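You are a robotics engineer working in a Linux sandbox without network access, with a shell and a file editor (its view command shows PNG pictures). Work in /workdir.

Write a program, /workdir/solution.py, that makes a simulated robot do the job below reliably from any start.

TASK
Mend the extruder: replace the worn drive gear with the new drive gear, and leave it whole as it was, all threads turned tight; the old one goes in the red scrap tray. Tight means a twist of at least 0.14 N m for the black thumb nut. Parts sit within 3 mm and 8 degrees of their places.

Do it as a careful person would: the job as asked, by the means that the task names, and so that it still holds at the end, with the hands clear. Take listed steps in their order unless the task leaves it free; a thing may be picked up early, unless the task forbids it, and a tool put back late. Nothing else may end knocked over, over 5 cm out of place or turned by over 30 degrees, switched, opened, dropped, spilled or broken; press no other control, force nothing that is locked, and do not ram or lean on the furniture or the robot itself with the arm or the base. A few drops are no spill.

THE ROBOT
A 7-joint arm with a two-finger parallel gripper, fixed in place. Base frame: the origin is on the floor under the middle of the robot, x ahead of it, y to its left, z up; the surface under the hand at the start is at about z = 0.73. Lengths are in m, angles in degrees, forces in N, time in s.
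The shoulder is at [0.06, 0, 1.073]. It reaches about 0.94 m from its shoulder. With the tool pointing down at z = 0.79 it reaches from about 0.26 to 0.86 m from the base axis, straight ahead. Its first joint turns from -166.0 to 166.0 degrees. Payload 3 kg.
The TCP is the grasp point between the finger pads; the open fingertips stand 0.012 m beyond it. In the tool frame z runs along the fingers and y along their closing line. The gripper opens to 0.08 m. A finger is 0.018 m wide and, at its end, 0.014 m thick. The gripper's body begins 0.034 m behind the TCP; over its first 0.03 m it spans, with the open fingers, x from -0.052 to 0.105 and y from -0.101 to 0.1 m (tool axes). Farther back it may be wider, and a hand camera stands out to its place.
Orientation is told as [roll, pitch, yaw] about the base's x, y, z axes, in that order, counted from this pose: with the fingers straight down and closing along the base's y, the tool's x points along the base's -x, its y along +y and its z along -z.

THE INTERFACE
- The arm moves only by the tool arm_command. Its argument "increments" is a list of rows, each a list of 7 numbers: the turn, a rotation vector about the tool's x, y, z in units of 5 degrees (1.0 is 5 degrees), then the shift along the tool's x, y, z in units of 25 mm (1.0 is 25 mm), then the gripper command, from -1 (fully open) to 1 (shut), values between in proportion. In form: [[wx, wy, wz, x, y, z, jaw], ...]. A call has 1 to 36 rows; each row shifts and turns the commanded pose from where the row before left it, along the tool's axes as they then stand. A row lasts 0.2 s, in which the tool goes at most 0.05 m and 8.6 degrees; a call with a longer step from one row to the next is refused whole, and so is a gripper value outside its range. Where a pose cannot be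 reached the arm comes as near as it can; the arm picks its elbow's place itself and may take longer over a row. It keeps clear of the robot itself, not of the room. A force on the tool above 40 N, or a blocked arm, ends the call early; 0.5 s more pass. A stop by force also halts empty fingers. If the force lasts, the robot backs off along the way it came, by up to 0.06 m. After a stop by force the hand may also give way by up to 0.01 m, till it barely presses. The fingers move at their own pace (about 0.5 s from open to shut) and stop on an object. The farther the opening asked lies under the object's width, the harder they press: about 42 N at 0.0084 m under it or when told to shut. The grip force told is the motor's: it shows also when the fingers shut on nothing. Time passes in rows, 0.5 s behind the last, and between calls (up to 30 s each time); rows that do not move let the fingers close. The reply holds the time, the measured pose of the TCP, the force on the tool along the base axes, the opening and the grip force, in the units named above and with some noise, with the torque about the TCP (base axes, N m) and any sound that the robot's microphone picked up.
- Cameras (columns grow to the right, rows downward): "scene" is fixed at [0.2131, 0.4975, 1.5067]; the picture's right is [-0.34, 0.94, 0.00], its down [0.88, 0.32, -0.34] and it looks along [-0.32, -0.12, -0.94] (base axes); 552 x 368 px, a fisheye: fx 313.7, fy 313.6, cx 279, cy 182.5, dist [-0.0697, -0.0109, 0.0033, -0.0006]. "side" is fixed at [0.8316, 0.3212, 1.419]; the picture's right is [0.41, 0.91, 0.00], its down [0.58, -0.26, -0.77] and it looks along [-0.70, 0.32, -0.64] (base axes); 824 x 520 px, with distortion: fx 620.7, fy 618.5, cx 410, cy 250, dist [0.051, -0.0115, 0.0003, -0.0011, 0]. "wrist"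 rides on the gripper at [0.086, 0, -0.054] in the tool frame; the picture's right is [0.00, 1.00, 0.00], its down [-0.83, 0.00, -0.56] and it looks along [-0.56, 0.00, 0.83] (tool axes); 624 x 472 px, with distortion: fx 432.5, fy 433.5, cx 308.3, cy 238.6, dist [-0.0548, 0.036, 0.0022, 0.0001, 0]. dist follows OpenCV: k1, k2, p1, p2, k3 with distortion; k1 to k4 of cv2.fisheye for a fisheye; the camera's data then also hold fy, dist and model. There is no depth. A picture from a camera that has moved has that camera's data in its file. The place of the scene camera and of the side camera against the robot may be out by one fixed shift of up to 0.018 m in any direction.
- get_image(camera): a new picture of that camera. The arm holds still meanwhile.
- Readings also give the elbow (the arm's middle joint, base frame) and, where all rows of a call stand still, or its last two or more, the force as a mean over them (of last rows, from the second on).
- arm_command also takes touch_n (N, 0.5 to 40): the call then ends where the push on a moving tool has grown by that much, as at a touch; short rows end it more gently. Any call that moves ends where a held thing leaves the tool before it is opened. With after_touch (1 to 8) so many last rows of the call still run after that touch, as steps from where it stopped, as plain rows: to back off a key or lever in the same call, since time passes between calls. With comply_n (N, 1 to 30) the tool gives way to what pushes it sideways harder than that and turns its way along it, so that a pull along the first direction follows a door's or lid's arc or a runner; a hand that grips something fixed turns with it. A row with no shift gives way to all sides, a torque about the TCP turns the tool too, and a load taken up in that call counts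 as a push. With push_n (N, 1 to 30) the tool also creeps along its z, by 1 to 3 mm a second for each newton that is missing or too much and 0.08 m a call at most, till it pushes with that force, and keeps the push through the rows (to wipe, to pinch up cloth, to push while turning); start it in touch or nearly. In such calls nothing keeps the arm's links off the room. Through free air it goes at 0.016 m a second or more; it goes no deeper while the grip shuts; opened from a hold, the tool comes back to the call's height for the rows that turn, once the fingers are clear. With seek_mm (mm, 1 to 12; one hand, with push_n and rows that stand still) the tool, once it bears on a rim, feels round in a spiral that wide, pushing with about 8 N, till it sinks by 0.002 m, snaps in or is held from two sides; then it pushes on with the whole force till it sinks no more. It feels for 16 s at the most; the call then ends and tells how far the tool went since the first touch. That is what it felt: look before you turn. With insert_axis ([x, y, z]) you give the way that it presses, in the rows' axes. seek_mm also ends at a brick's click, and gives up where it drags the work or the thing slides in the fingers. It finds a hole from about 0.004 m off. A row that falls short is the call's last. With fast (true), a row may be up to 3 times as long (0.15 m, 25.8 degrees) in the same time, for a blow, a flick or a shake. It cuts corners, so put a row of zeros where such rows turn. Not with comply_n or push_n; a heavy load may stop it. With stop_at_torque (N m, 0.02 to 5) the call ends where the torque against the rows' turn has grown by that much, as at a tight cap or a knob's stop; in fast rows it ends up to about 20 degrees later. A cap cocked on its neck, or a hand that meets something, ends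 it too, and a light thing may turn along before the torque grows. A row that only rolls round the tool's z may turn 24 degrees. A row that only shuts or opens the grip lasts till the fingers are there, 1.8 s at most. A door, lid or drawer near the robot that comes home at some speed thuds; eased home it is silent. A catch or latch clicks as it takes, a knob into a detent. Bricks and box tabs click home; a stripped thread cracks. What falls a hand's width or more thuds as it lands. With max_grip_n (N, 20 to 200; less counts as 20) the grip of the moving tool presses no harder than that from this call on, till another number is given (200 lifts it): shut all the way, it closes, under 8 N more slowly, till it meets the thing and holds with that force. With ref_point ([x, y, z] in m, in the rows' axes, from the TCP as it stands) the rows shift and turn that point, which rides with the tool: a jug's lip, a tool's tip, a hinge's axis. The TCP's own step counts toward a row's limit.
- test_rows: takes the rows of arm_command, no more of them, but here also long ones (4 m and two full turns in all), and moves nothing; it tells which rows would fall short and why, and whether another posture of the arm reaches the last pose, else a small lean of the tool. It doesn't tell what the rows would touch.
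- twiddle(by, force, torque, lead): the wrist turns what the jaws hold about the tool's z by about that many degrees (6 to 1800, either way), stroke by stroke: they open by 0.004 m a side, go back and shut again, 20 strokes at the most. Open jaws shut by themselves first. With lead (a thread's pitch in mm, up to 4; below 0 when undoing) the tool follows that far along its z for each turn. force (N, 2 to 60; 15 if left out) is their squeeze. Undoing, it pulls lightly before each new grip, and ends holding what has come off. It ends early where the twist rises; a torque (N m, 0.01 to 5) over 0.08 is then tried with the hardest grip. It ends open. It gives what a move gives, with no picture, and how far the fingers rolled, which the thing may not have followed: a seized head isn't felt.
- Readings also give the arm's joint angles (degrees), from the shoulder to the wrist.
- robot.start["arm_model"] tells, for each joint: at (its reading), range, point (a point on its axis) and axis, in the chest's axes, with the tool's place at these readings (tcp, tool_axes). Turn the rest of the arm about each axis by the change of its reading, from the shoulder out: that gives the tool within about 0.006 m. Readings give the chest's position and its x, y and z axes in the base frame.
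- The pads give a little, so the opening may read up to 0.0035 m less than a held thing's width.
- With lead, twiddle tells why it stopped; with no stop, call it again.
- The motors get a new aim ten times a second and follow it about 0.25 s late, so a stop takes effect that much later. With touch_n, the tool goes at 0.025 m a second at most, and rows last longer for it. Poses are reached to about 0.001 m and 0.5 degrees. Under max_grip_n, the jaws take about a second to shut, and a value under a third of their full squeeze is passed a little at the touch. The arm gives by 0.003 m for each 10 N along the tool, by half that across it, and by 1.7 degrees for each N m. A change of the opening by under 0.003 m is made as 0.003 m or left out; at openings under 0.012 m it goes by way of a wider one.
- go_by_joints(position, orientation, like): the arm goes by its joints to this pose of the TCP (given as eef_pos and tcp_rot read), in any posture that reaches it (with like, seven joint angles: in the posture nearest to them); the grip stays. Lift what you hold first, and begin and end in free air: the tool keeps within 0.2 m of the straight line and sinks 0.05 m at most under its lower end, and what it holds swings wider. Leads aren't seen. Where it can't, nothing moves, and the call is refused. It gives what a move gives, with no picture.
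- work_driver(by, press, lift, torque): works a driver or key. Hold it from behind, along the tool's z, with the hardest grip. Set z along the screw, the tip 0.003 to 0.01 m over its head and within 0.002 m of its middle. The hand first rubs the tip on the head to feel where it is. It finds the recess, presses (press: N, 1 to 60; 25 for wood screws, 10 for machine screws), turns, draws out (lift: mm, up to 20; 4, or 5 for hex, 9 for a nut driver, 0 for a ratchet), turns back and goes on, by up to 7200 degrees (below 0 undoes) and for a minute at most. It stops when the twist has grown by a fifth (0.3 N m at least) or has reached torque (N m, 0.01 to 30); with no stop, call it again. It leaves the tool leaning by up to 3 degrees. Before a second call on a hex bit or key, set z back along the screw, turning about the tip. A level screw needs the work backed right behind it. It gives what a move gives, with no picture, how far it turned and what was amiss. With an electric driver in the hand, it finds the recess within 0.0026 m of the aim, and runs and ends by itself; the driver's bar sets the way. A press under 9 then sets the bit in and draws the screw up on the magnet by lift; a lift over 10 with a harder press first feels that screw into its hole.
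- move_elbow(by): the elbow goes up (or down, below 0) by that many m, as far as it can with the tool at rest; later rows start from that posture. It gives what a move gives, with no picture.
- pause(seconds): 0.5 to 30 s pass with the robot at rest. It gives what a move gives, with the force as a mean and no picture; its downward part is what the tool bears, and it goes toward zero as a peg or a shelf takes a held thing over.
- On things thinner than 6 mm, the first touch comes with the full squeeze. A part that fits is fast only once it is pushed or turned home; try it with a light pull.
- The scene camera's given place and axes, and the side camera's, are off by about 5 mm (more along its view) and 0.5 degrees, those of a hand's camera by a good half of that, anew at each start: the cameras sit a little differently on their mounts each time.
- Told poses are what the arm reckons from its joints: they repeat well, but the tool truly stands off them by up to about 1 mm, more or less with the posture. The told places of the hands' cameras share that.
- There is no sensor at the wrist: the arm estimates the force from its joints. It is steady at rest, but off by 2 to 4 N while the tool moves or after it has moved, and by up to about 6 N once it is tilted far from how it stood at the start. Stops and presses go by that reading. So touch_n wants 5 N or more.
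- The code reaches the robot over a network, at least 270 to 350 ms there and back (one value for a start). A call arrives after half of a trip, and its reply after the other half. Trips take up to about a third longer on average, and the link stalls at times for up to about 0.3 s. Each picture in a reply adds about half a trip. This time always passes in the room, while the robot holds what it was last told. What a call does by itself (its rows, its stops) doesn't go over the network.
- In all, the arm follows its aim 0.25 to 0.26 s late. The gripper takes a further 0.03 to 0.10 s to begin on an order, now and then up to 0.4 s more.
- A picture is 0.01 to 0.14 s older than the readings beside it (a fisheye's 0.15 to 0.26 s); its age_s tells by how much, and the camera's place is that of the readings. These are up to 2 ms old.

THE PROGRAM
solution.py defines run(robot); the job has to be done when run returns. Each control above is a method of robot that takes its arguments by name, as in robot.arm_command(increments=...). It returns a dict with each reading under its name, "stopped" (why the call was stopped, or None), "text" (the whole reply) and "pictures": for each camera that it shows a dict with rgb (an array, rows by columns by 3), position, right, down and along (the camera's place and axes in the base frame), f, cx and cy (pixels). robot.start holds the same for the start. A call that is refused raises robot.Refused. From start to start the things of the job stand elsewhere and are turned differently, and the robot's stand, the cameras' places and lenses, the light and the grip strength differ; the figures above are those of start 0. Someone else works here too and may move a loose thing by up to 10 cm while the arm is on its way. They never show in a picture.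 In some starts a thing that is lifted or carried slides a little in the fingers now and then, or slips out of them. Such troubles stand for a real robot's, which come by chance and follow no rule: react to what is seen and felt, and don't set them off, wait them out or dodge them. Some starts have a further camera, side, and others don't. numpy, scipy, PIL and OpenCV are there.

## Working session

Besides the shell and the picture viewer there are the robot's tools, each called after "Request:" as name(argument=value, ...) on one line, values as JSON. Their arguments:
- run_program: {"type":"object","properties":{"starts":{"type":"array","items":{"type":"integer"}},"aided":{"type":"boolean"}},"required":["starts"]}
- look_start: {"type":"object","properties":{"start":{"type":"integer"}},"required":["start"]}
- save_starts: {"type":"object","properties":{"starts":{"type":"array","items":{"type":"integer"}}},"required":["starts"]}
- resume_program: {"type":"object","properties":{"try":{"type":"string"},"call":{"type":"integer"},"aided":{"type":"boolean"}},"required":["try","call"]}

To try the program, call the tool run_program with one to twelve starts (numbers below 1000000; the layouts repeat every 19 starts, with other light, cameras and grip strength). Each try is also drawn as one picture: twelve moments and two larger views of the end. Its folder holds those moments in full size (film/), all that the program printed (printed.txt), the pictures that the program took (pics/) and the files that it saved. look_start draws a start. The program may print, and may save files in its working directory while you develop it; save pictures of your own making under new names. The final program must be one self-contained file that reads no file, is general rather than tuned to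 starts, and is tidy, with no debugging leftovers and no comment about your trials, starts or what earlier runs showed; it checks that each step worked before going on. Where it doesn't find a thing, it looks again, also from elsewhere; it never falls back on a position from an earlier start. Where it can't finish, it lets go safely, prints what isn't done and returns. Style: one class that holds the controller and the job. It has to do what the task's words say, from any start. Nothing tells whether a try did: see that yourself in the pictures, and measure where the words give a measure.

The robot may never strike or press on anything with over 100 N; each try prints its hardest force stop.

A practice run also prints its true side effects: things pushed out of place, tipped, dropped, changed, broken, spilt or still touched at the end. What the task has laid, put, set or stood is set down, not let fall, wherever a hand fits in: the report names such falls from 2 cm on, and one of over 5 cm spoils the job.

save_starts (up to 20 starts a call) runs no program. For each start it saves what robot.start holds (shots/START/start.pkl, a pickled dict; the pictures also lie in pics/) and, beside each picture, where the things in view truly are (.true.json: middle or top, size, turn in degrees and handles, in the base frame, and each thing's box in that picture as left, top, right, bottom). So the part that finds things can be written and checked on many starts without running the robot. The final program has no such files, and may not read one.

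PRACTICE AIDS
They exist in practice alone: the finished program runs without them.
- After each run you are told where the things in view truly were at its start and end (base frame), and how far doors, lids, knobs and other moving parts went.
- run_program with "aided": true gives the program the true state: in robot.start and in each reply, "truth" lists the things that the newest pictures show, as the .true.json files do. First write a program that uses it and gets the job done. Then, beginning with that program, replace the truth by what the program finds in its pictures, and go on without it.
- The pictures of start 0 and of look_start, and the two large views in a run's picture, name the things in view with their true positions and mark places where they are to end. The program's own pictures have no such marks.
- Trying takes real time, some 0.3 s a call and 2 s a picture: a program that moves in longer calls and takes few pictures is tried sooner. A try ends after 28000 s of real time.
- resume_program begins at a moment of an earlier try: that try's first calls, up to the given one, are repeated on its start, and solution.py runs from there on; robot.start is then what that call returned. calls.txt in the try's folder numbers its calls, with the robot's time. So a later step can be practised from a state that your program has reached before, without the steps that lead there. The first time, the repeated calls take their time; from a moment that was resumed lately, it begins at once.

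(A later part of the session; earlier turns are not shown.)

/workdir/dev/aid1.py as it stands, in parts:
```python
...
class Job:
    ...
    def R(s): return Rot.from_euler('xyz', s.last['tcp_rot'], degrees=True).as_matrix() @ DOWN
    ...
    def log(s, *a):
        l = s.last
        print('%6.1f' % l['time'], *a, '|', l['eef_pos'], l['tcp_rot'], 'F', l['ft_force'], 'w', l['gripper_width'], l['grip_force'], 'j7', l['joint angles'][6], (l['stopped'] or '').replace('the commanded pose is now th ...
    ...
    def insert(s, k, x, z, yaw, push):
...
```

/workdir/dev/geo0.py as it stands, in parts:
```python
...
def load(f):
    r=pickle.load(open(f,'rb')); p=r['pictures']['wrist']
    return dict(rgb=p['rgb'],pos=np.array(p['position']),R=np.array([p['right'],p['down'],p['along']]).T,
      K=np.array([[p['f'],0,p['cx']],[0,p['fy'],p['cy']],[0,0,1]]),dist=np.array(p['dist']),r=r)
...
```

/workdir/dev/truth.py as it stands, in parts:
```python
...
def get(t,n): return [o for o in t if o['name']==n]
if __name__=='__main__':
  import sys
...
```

View /workdir/dev/a.png

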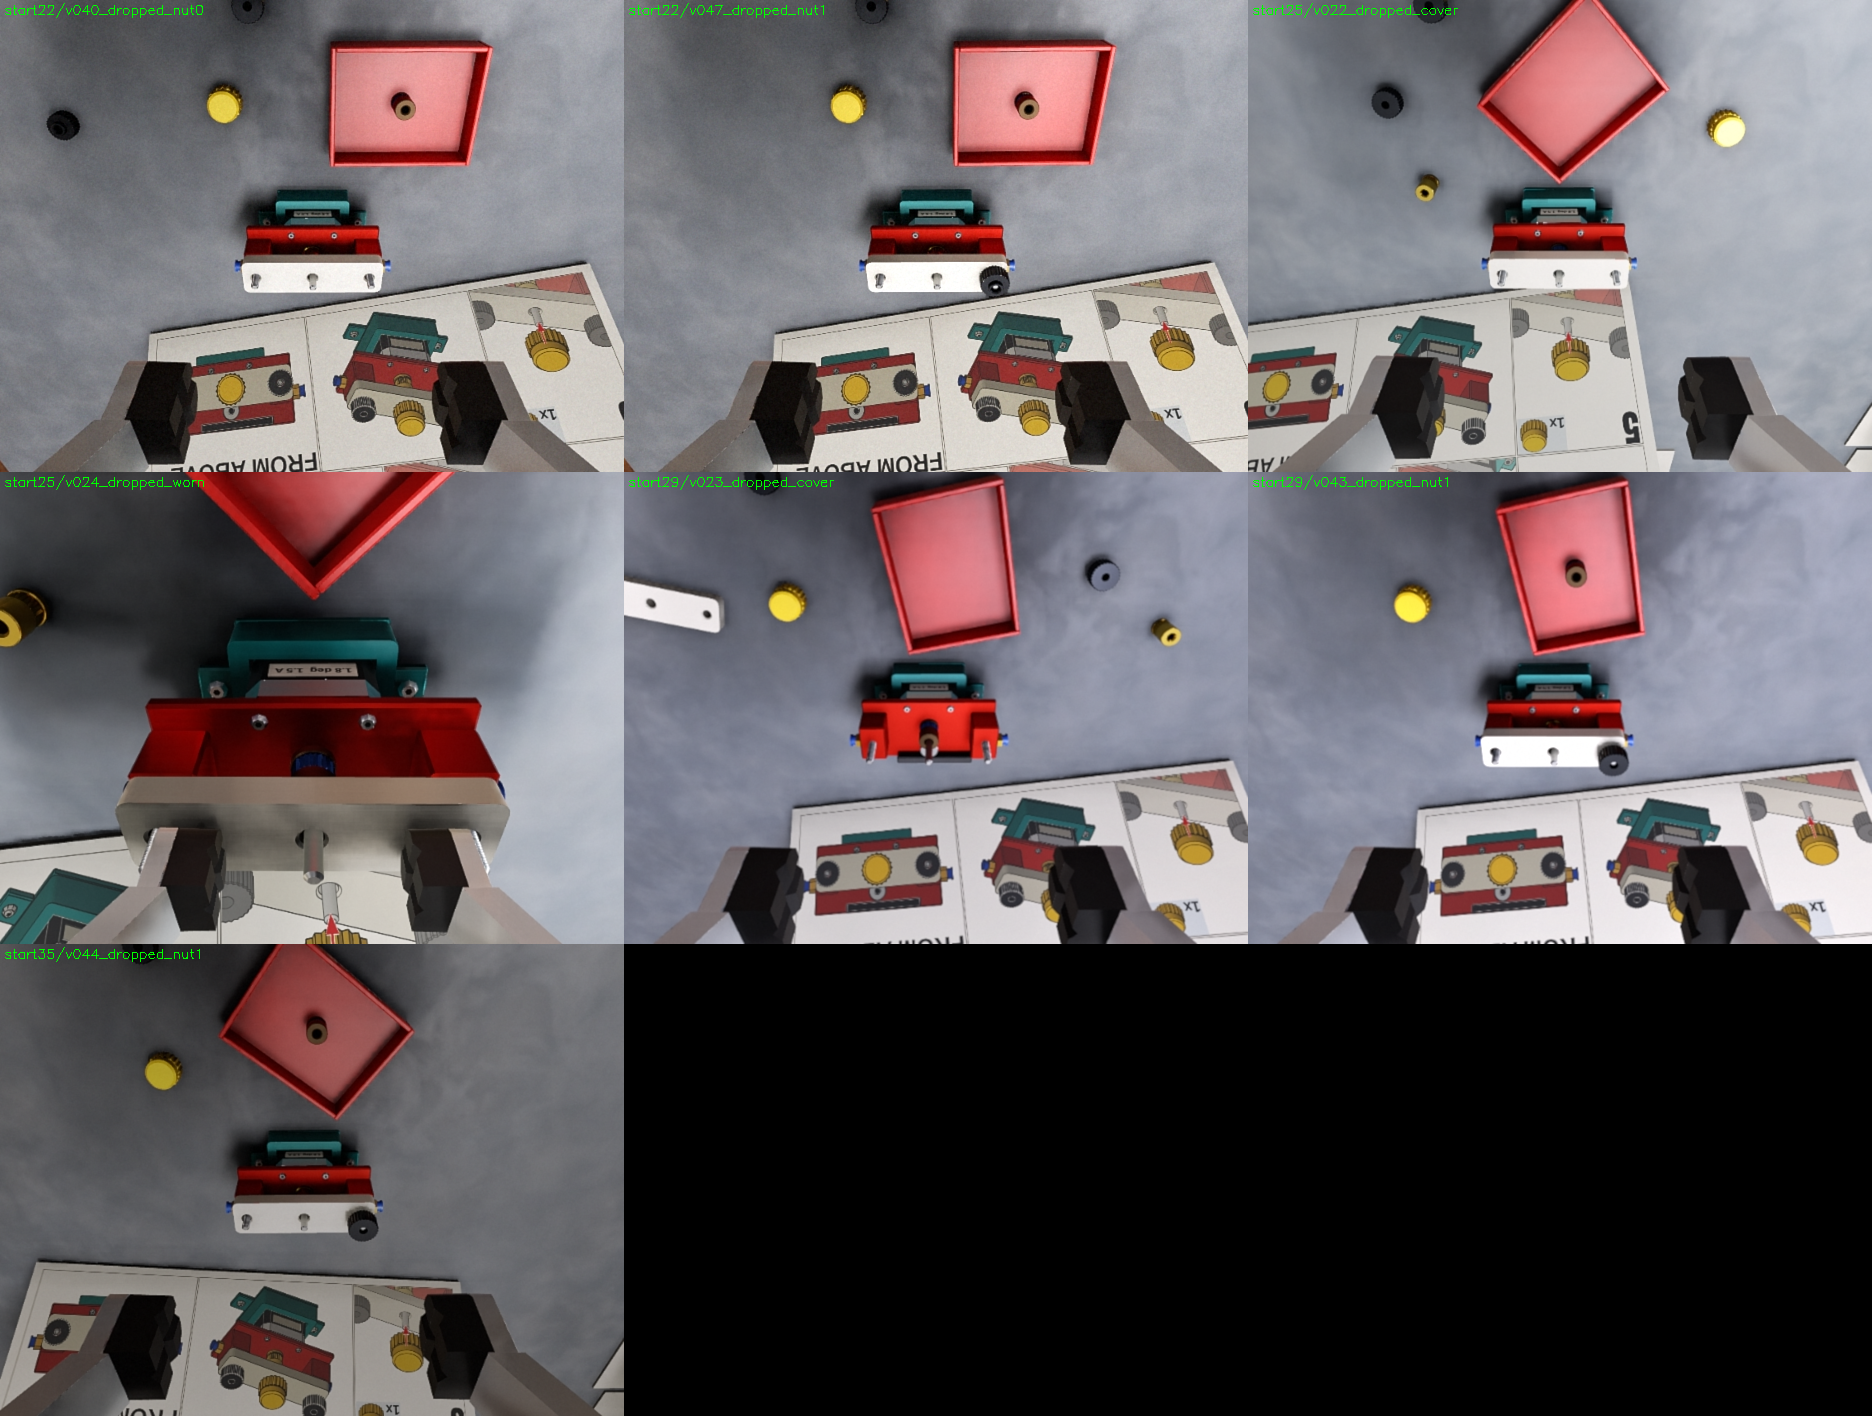

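```bash
cd /workdir && grep "tilt 18\|tilt 17\|\] 180" runs/014_start22/printed.txt | cut -c1-120 | tail -8; ls runs/014_start22 | grep nut0; cat runs/014_start26/calls.txt; python - <<'E'
import pickle,glob,cv2,numpy as np
ims=[]
for f in ['runs/014_start22/v041_find_nut0.pkl','runs/014_start22/v042_near_nut0.pkl','runs/014_start22/v043_above_nut0.pkl','runs/014_start22/v044_after_nut0.pkl']+sorted(glob.glob('runs/014_start22/*near_nut1.pkl'))[:1]+sorted(glob.glob('runs/014_start22/*near_new.pkl'))+sorted(glob.glob('runs/014_start22/*near_knob.pkl'))+sorted(glob.glob('runs/014_start22/*left_worn.pkl')):
    d=pickle.load(open(f,'rb')); m=d['pic']['rgb'][...,::-1]
    cy=400 if 'above' in f else (240 if 'near' in f else 200)
    c=m[cy-70:cy+70,310-70:310+70].astype(np.float32)/255
    ims.append((cv2.resize(c**0.55,None,fx=3,fy=3,interpolation=cv2.INTER_CUBIC).clip(0,1)*255).astype(np.uint8))
cv2.imwrite('dev/a.png',np.vstack([np.hstack(ims[:4]),np.hstack(ims[4:8])]))
E
```

```text
 390.7 fetch nut0 0.0314 90.0 0 [0.424, 0.576, 0.737] 180 | [0.2427, 0.5753, 0.9795] [0.0, -0.1, 85.1] F [0.4, 0.0, -0.2
       inhand grasp nut0 [-0.1 -0.2  6.8] tilt 180 w 0.0186
       inhand lift nut0 [-0.2  0.2  6.5] tilt 180 w 0.0186
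       inhand up nut0 [-0.3  0.5  7.2] tilt 180 w 0.0186
       inhand above nut0 [-0.  -0.   6.4] tilt 180 w 0.0186
       inhand close nut0 [-0.3  0.6  6.7] tilt 180 w 0.0186
       inhand in nut0 [0.4 0.6 6.8] tilt 180 w 0.0186
        [0.212, 0.679, 0.813] 180
v013_before_nut0.pkl
v014_held_nut0.pkl
v015_carry_nut0.pkl
v016_left_nut0.pkl
v038_find_nut0.pkl
v039_near_nut0.pkl
v040_dropped_nut0.pkl
v041_find_nut0.pkl
v042_near_nut0.pkl
v043_above_nut0.pkl
v044_after_nut0.pkl
1 3.9 s arm_command
2 4.2 s get_image
3 7.1 s arm_command
4 7.4 s get_image
5 9.3 s arm_command
6 9.6 s get_image
7 10.9 s arm_command
8 11.2 s get_image
9 12.4 s arm_command
10 12.7 s get_image
11 13.8 s arm_command
```

View /workdir/dev/a.png

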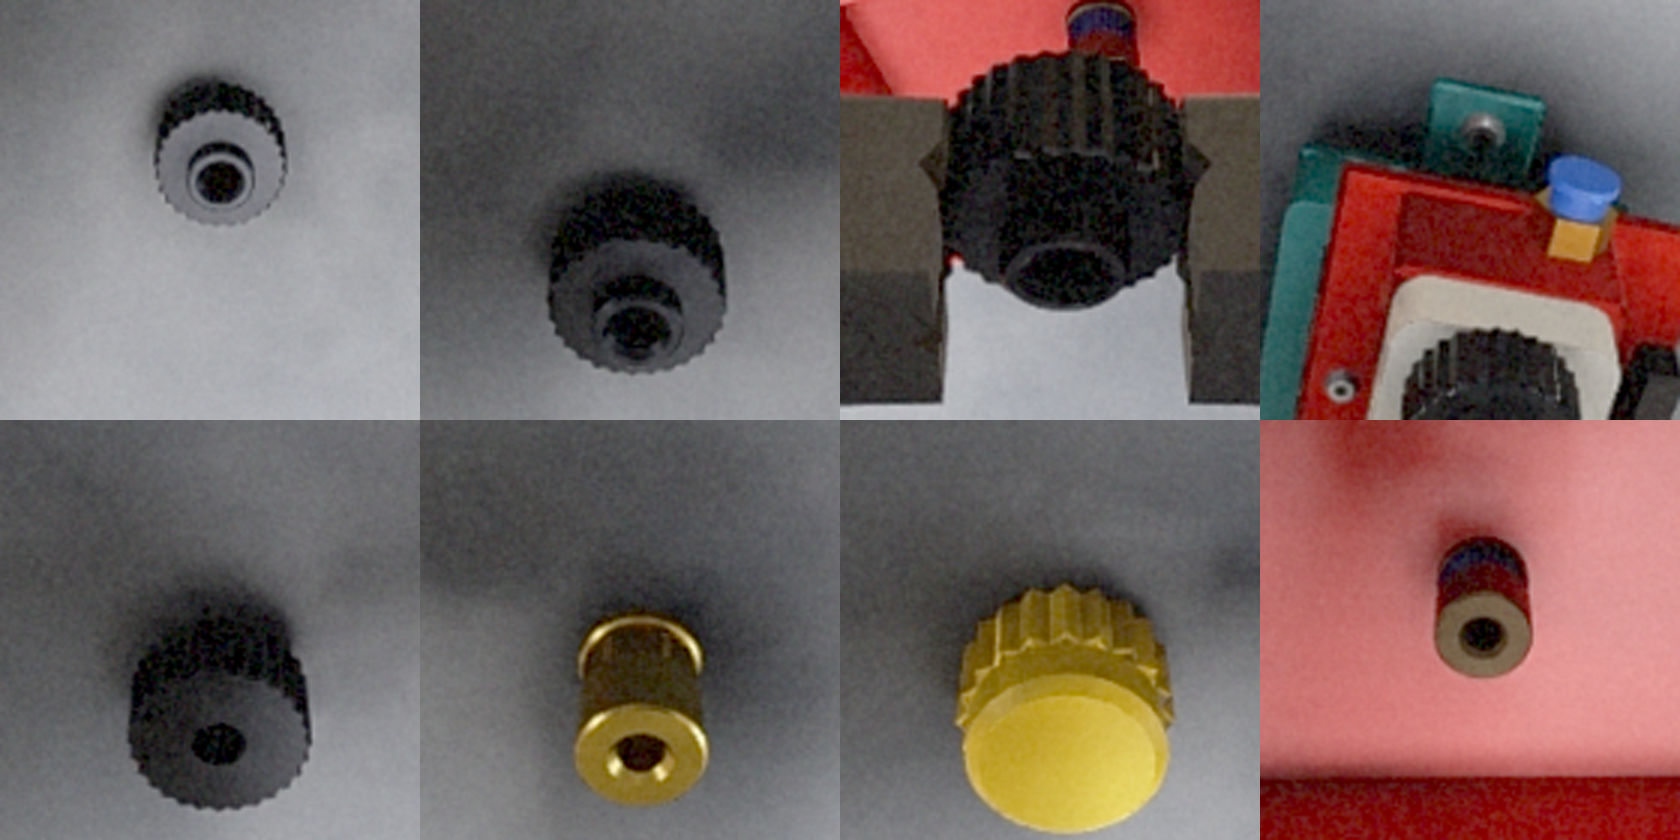

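View /workdir/runs/014_start26/film.png

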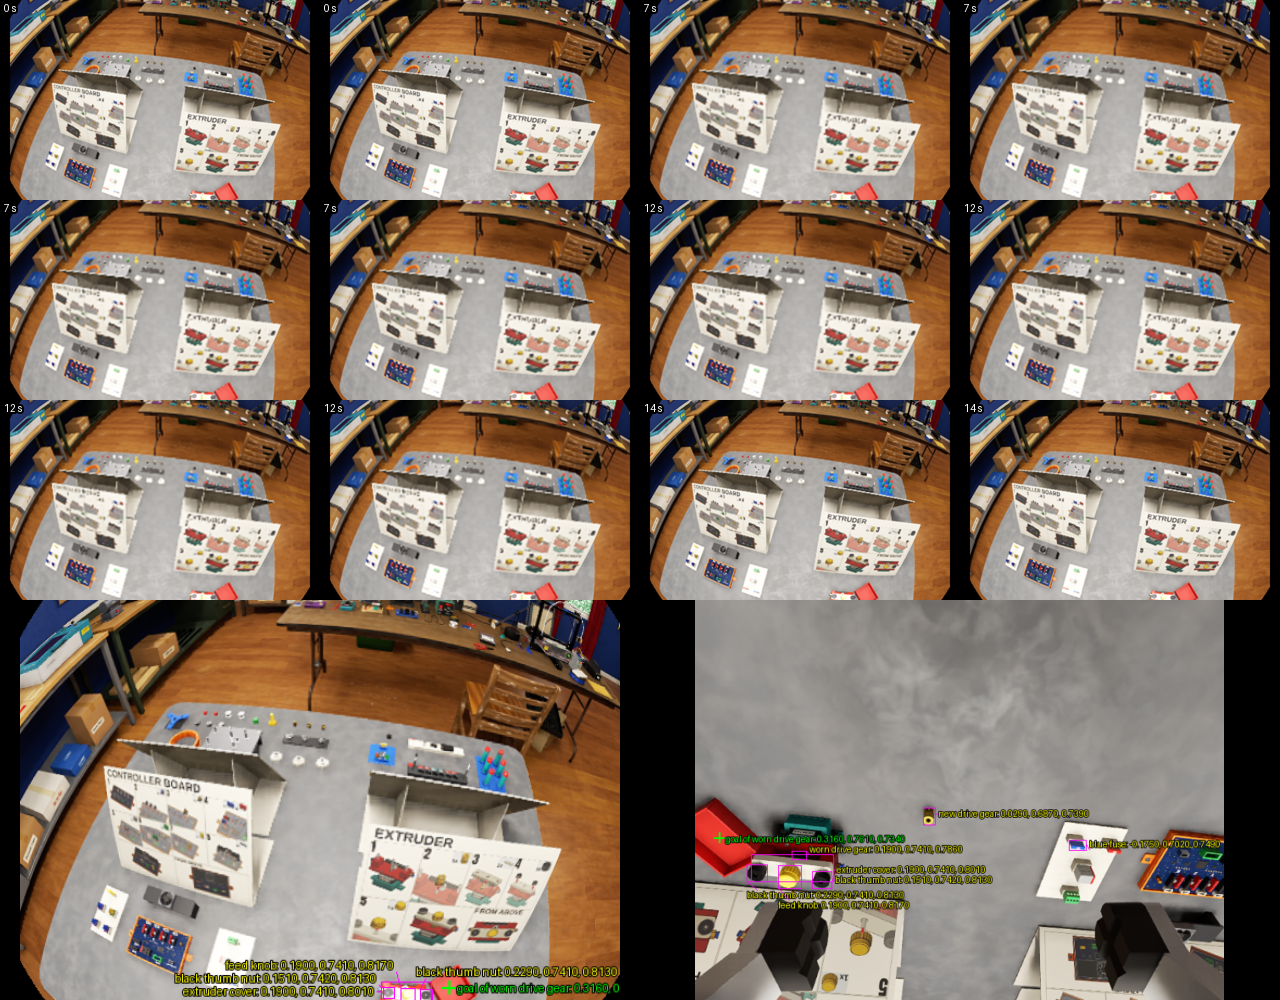

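```bash
mkdir -p /workdir/src && cd /workdir && cat > dev/vis.py <<'E'
import cv2
import numpy as np
from scipy.spatial.transform import Rotation as Rot

def rz(a): return Rot.from_euler('z', a, degrees=True).as_matrix()

def prism(corners, z0, z1):
    """A convex upright solid (mm in, m out); one without height is a mere line on a face."""
    v = np.array(corners, float) / 1000
    side = np.roll(v, -1, 0) - v
    length = np.linalg.norm(side, axis=1)
    normal = np.c_[side[:, 1], -side[:, 0]] / length[:, None]
    planes = np.vstack([np.c_[normal, 0 * length, (normal * v).sum(1)], [0, 0, 1, z1 / 1000], [0, 0, -1, -z0 / 1000]])
    return dict(v=v, side=side, length=length, planes=planes, z=(z0 / 1000, z1 / 1000),
                sharp=(normal * np.roll(normal, 1, 0)).sum(1) < 0.6)

def block(x0, x1, y0, y1, z0, z1, r=0):
    if not r:
        return prism([(x0, y0), (x1, y0), (x1, y1), (x0, y1)], z0, z1)
    hubs = [(x1 - r, y1 - r), (x0 + r, y1 - r), (x0 + r, y0 + r), (x1 - r, y0 + r)]
    return prism([(x + r * np.cos(a), y + r * np.sin(a)) for i, (x, y) in enumerate(hubs)
                  for a in np.radians(90 * i + np.arange(0, 91, 30))], z0, z1)

def disc(r, z0, z1, x=0, y=0):
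    a = np.linspace(0, 2 * np.pi, 24 if r > 4 else 12, endpoint=False)
    return prism(np.c_[x + r * np.cos(a), y + r * np.sin(a)], z0, z1)

def outline(shape, eye, spacing):
    """Points and directions of the edges that face an eye, in the shape's frame."""
    pts, dirs, own = [], [], []
    for k, s in enumerate(shape):
        front = s['planes'][:, :3] @ eye > s['planes'][:, 3]
        sides = front[:-2]
        ends = np.r_[0, np.cumsum(s['length'])]
        n = max(8, int(ends[-1] / spacing))
        at = (np.arange(n) + 0.5) * ends[-1] / n
        i = np.searchsorted(ends, at) - 1
        along = s['side'][i] / s['length'][i, None]
        rim = s['v'][i] + along * (at - ends[i])[:, None]
        z0, z1 = s['z']
        for z, face in ((z1, front[-2] or z0 == z1), (z0, front[-1]))[:1 + (z1 > z0)]:
            keep = sides[i] | face
            pts.append(np.c_[rim[keep], np.full(keep.sum(), z)]); dirs.append(np.c_[along[keep], np.zeros(keep.sum())]); own += [k] * keep.sum()
        before = np.roll(sides, 1)
        n = int(round((z1 - z0) / spacing))
        for v in s['v'][(sides != before) | (sides & s['sharp'])] if n else ():
            pts.append(np.c_[np.tile(v, (n, 1)), z0 + (np.arange(n) + 0.5) * (z1 - z0) / n]); dirs.append(np.tile([0., 0., 1.], (n, 1))); own += [k] * n
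    return np.vstack(pts), np.vstack(dirs), np.array(own)

def hidden(points, eye, shape, R, t, grow=-0.0002):
    """Which points a shape at (R, t) hides from an eye."""
    p, e = (points - t) @ R, (eye - t) @ R
    out = np.zeros(len(p), bool)
    for s in shape:
        if s['z'][1] == s['z'][0]:
            continue
        gap = s['planes'][:, 3] + grow - p @ s['planes'][:, :3].T
        rate = (e - p) @ s['planes'][:, :3].T
        cut = gap / np.where(np.abs(rate) < 1e-9, 1e-9, rate)
        out |= np.where(rate < -1e-9, cut, 0).max(1).clip(0) < np.where(rate >= -1e-9, cut, 1).min(1).clip(None, 1)
    return out

class View:
    def __init__(s, pic, fix=np.zeros(6)):
        s.K = np.array([[pic['f'], 0, pic['cx']], [0, pic['fy'], pic['cy']], [0, 0, 1]])
        s.rgb = cv2.undistort(np.ascontiguousarray(pic['rgb']), s.K, np.array(pic['dist'], float))
        s.told = np.array([pic['right'], pic['down'], pic['along']], float).T, np.array(pic['position'], float)
        soft = cv2.GaussianBlur(s.rgb.astype(np.float32), (0, 0), 0.9)
        tone = np.log(soft + 30)
        gx, gy = (cv2.Sobel(tone, cv2.CV_32F, dx, 1 - dx, scale=1 / 8) for dx in (1, 0))
        s.tensor = np.dstack([(gx * gx).mean(2), (gx * gy).mean(2), (gy * gy).mean(2)])
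        s.soft = soft
        s.rows = 345
        s.place(fix)
    def place(s, fix):
        s.R, s.eye = s.told[0] @ Rot.from_rotvec(fix[3:]).as_matrix(), s.told[1] + s.told[0] @ fix[:3]
    def project(s, P):
        q = (P - s.eye) @ s.R
        return q[..., :2] / np.maximum(q[..., 2:], 0.01) * [s.K[0, 0], s.K[1, 1]] + s.K[:2, 2]
    def ground(s, uv, z):
        d = np.c_[(np.atleast_2d(uv) - s.K[:2, 2]) / [s.K[0, 0], s.K[1, 1]], np.ones(len(np.atleast_2d(uv)))] @ s.R.T
        return s.eye + d * (z - s.eye[2]) / np.minimum(d[:, 2:], -0.05)
    def inside(s, uv, margin=4):
        return (uv[..., 0] > margin) & (uv[..., 0] < s.rgb.shape[1] - 1 - margin) & (uv[..., 1] > margin) & (uv[..., 1] < s.rows - margin)
    def read(s, image, uv):
        flat = uv.reshape(-1, uv.shape[-2], 2).astype(np.float32)
        return cv2.remap(image, flat, None, cv2.INTER_LINEAR, borderMode=cv2.BORDER_REPLICATE).reshape(*uv.shape[:-1], *image.shape[2:])
    def edge(s, uv, n):
        """Strength of the edges that run across the normals n at the pixels uv."""
        J = s.read(s.tensor, uv)
        across = J[..., 0] * n[..., 0] ** 2 + 2 * J[..., 1] * n[..., 0] * n[..., 1] + J[..., 2] * n[..., 1] ** 2
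        return np.sqrt(np.maximum(across, 0)) - 0.7 * np.sqrt(np.maximum(J[..., 0] + J[..., 2] - across, 0))
    def edges(s, shape, R, t, others=(), px=5):
        """The visible edges of a shape: points in its frame, their pixels and normals."""
        P, D, own = outline(shape, (s.eye - t) @ R, px * np.linalg.norm(s.eye - t) / s.K[0, 0])
        W = P @ R.T + t
        uv = s.project(W)
        d = s.project(W + D @ R.T * 0.001) - uv
        keep = s.inside(uv) & ~hidden(W, s.eye, shape, R, t)
        for other in others:
            keep &= ~hidden(W, s.eye, *other, grow=0.0005)
        n = np.c_[d[:, 1], -d[:, 0]] / np.maximum(np.linalg.norm(d, axis=1), 1e-9)[:, None]
        return P[keep], uv[keep], n[keep], own[keep]
    def nearest_edges(s, uv, n, reach):
        """For each pixel: how far along its normal the likeliest edge lies, and how clear that is."""
        steps = np.arange(-reach - 0.5, reach + 0.6, 0.5)
        g = s.edge(uv[:, None] + n[:, None] * steps[:, None], n[:, None])
        a, b, c = g[:, :-2], g[:, 1:-1], g[:, 2:]
        worth = np.where((b >= a) & (b > c), b / (np.abs(b) + 0.03), 0) * np.exp(-0.5 * (steps[1:-1] / reach) ** 2)
        i, k = np.arange(len(uv)), worth.argmax(1)
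        a, b, c = a[i, k], b[i, k], c[i, k]
        off = steps[1 + k] + 0.25 * np.clip((a - c) / np.minimum(a - 2 * b + c, -1e-9), -1, 1)
        return off, np.where(worth[i, k] > 0, np.clip((b - 0.008) / 0.03, 0, 1), 0)
E
cat > dev/data.py <<'E'
import pickle,glob,numpy as np,cv2,os
from vis import *
def load(f):
    d=pickle.load(open(f,'rb')); d['f']=f; return d
def runs(pat='01[34]_*'): return sorted(glob.glob('/workdir/runs/'+pat))
def shots(run,*tags): return [f for f in sorted(glob.glob(run+'/v*.pkl')) if any(t in os.path.basename(f)[5:] for t in tags)]
def things(d,name): return [o for o in d['truth'] if o['name']==name and 'centre' in o]
def ext_truth(run):
    for f in shots(run,'over','scan'):
        d=load(f); c=things(d,'extruder cover'); n=things(d,'black thumb nut')
        if c and len(n)==2: return np.array([*np.mean([o['centre'][:2] for o in c+n],0),0.73]),c[0]['yaw']
def draw(v,uvs,sc=2,crop=None,gamma=0.8):
    m=(cv2.resize((v.rgb[...,::-1]/255.)**gamma,None,fx=sc,fy=sc,interpolation=cv2.INTER_CUBIC).clip(0,1)*255).astype(np.uint8).copy()
    for uv,col in uvs:
        for p in uv: cv2.circle(m,(int((p[0]+.5)*sc*16-8),int((p[1]+.5)*sc*16-8)),16,col,-1,cv2.LINE_AA,4)
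    if crop is not None:
        x,y,w,h=[int(k*sc) for k in crop]; m=np.pad(m,((600,600),(600,600),(0,0)))[y+600:y+600+h,x+600:x+600+w]
    return m
def mont(ims,cols,out='/workdir/dev/a.png'):
    h=max(m.shape[0] for m in ims); w=max(m.shape[1] for m in ims)
    W=np.zeros((h*((len(ims)+cols-1)//cols),w*cols,3),np.uint8)
    for i,m in enumerate(ims): W[i//cols*h:i//cols*h+m.shape[0],i%cols*w:i%cols*w+m.shape[1]]=m
    cv2.imwrite(out,W)
E
cat > dev/t1.py <<'E'
import sys; sys.path.insert(0,'/workdir/dev')
from data import *
# name: kind, bounding box, corner radius, states in which it is there
SPEC=dict(
 base=['b',[-27,27,-27,27,0,20],0], lug=['b',[-38,38,-7,7,0,3],0], motor=['b',[-21,21,-21,21,20,43],0],
 plate=['b',[-48,48,-20,28,43,47],0], blockL=['b',[-48,-30,-12,14,47,67],0], blockR=['b',[30,48,-12,14,47,67],0],
 lever=['b',[-28,28,21.5,27,47,60],0], idler=['c',[-6,6,9,21,47,57],0],
 studL=['c',[-41.5,-36.5,-2.5,2.5,67,87],0], studR=['c',[36.5,41.5,-2.5,2.5,67,87],0], shaft=['c',[-2.5,2.5,-2.5,2.5,47,87],0],
 cover=['b',[-48,48,-13,13,67,76],5], nutL=['c',[-49,-29,-10,10,80,90],0], nutR=['c',[29,49,-10,10,80,90],0],
 knob=['c',[-12,12,-12,12,78,89],0], cap=['c',[-11.3,11.3,-11.3,11.3,89,94.5],0])
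def build(names,box):
    out=[]
    for n in names:
        k,_,r=SPEC[n]; b=box[n]
        out.append(block(*b,r) if k=='b' else disc((b[1]-b[0]+b[3]-b[2])/4,b[4],b[5],(b[0]+b[1])/2,(b[2]+b[3])/2))
    return out
ALL=list(SPEC); BARE=ALL[:11]
box={n:np.array(SPEC[n][1],float) for n in SPEC}
def refine(views,names,x,reaches,free_z=False):
    sig=np.array([.02,.02,1e-5,10,.003,.003,.003,.006,.006,.006]); x0=x.copy(); x0[4:]=0
    for reach in reaches:
        A=[];B=[];Wt=[]
        for v,nm in zip(views,names):
            v.place(x[4:]); P,uv,n,own=v.edges(build(nm,box),rz(x[3]),x[:3])
            off,w=v.nearest_edges(uv,n,reach); J=[]
            for k in range(10):
                y=x.copy(); y[k]+=sig[k]*1e-3; v.place(y[4:]); J.append(((v.project(P@rz(y[3]).T+y[:3])-uv)*n).sum(1)*1e3)
            A.append(np.array(J).T);B.append(off);Wt.append(w)
        A,B,Wt=np.vstack(A),np.hstack(B),np.hstack(Wt); d=np.zeros(10)
        for it in range(6):
            r=B-A@d; w=Wt/(1+(r/max(0.7,reach/(2+it)))**2)**2*0.1
            d=np.linalg.solve(A.T@(A*w[:,None])+np.eye(10),A.T@(B*w)-(x-x0)/sig)
        x=x+d*sig
    for v in views: v.place(x[4:])
    return x,np.mean(Wt*(np.abs(B)<1.5))
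if __name__=='__main__':
  ims=[]
  for run in runs()[2:4]:
    o,yaw=ext_truth(run); fs=shots(run,'cal','over')[1:]; vs=[View(load(f)['pic']) for f in fs]
    x,sc=refine(vs,[ALL]*len(vs),np.r_[o,yaw,np.zeros(6)],(10,8,6,4,3,2,2))
    print(run[-8:],np.round((x[:3]-o)*1000,1),round(x[3]-yaw,2),np.round(x[4:7]*1000,1),np.round(np.degrees(x[7:]),2),sc)
    for v,nm in [(vs[1],ALL),(vs[2],ALL),(View(load(shots(run,'above_new')[0])['pic'],x[4:]),BARE)]:
        ims.append(draw(v,[(v.edges(build(nm,box),rz(x[3]),x[:3])[1],(0,255,0))],2,(150,40,320,330)))
  mont(ims,3)
E
python dev/t1.py
```

```text
Traceback (most recent call last):
  File "/workdir/dev/t1.py", line 40, in <module>
    x,sc=refine(vs,[ALL]*len(vs),np.r_[o,yaw,np.zeros(6)],(10,8,6,4,3,2,2))
         ~~~~~~^^^^^^^^^^^^^^^^^^^^^^^^^^^^^^^^^^^^^^^^^^^^^^^^^^^^^^^^^^^^
  File "/workdir/dev/t1.py", line 25, in refine
    off,w=v.nearest_edges(uv,n,reach); J=[]
          ~~~~~~~~~~~~~~~^^^^^^^^^^^^
  File "/workdir/dev/vis.py", line 107, in nearest_edges
    g = s.edge(uv[:, None] + n[:, None] * steps[:, None], n[:, None])
  File "/workdir/dev/vis.py", line 90, in edge
    J = s.read(s.tensor, uv)
  File "/workdir/dev/vis.py", line 87, in read
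    return cv2.remap(image, flat, None, cv2.INTER_LINEAR, borderMode=cv2.BORDER_REPLICATE).reshape(*uv.shape[:-1], *image.shape[2:])
           ~~~~~~~~~^^^^^^^^^^^^^^^^^^^^^^^^^^^^^^^^^^^^^^^^^^^^^^^^^^^^^^^^^^^^^^^^^^^^^^
cv2.error: OpenCV(4.12.0) /io/opencv/modules/imgproc/src/imgwarp.cpp:1703: error: (-215:Assertion failed) !_map1.empty() in function 'remap'
```

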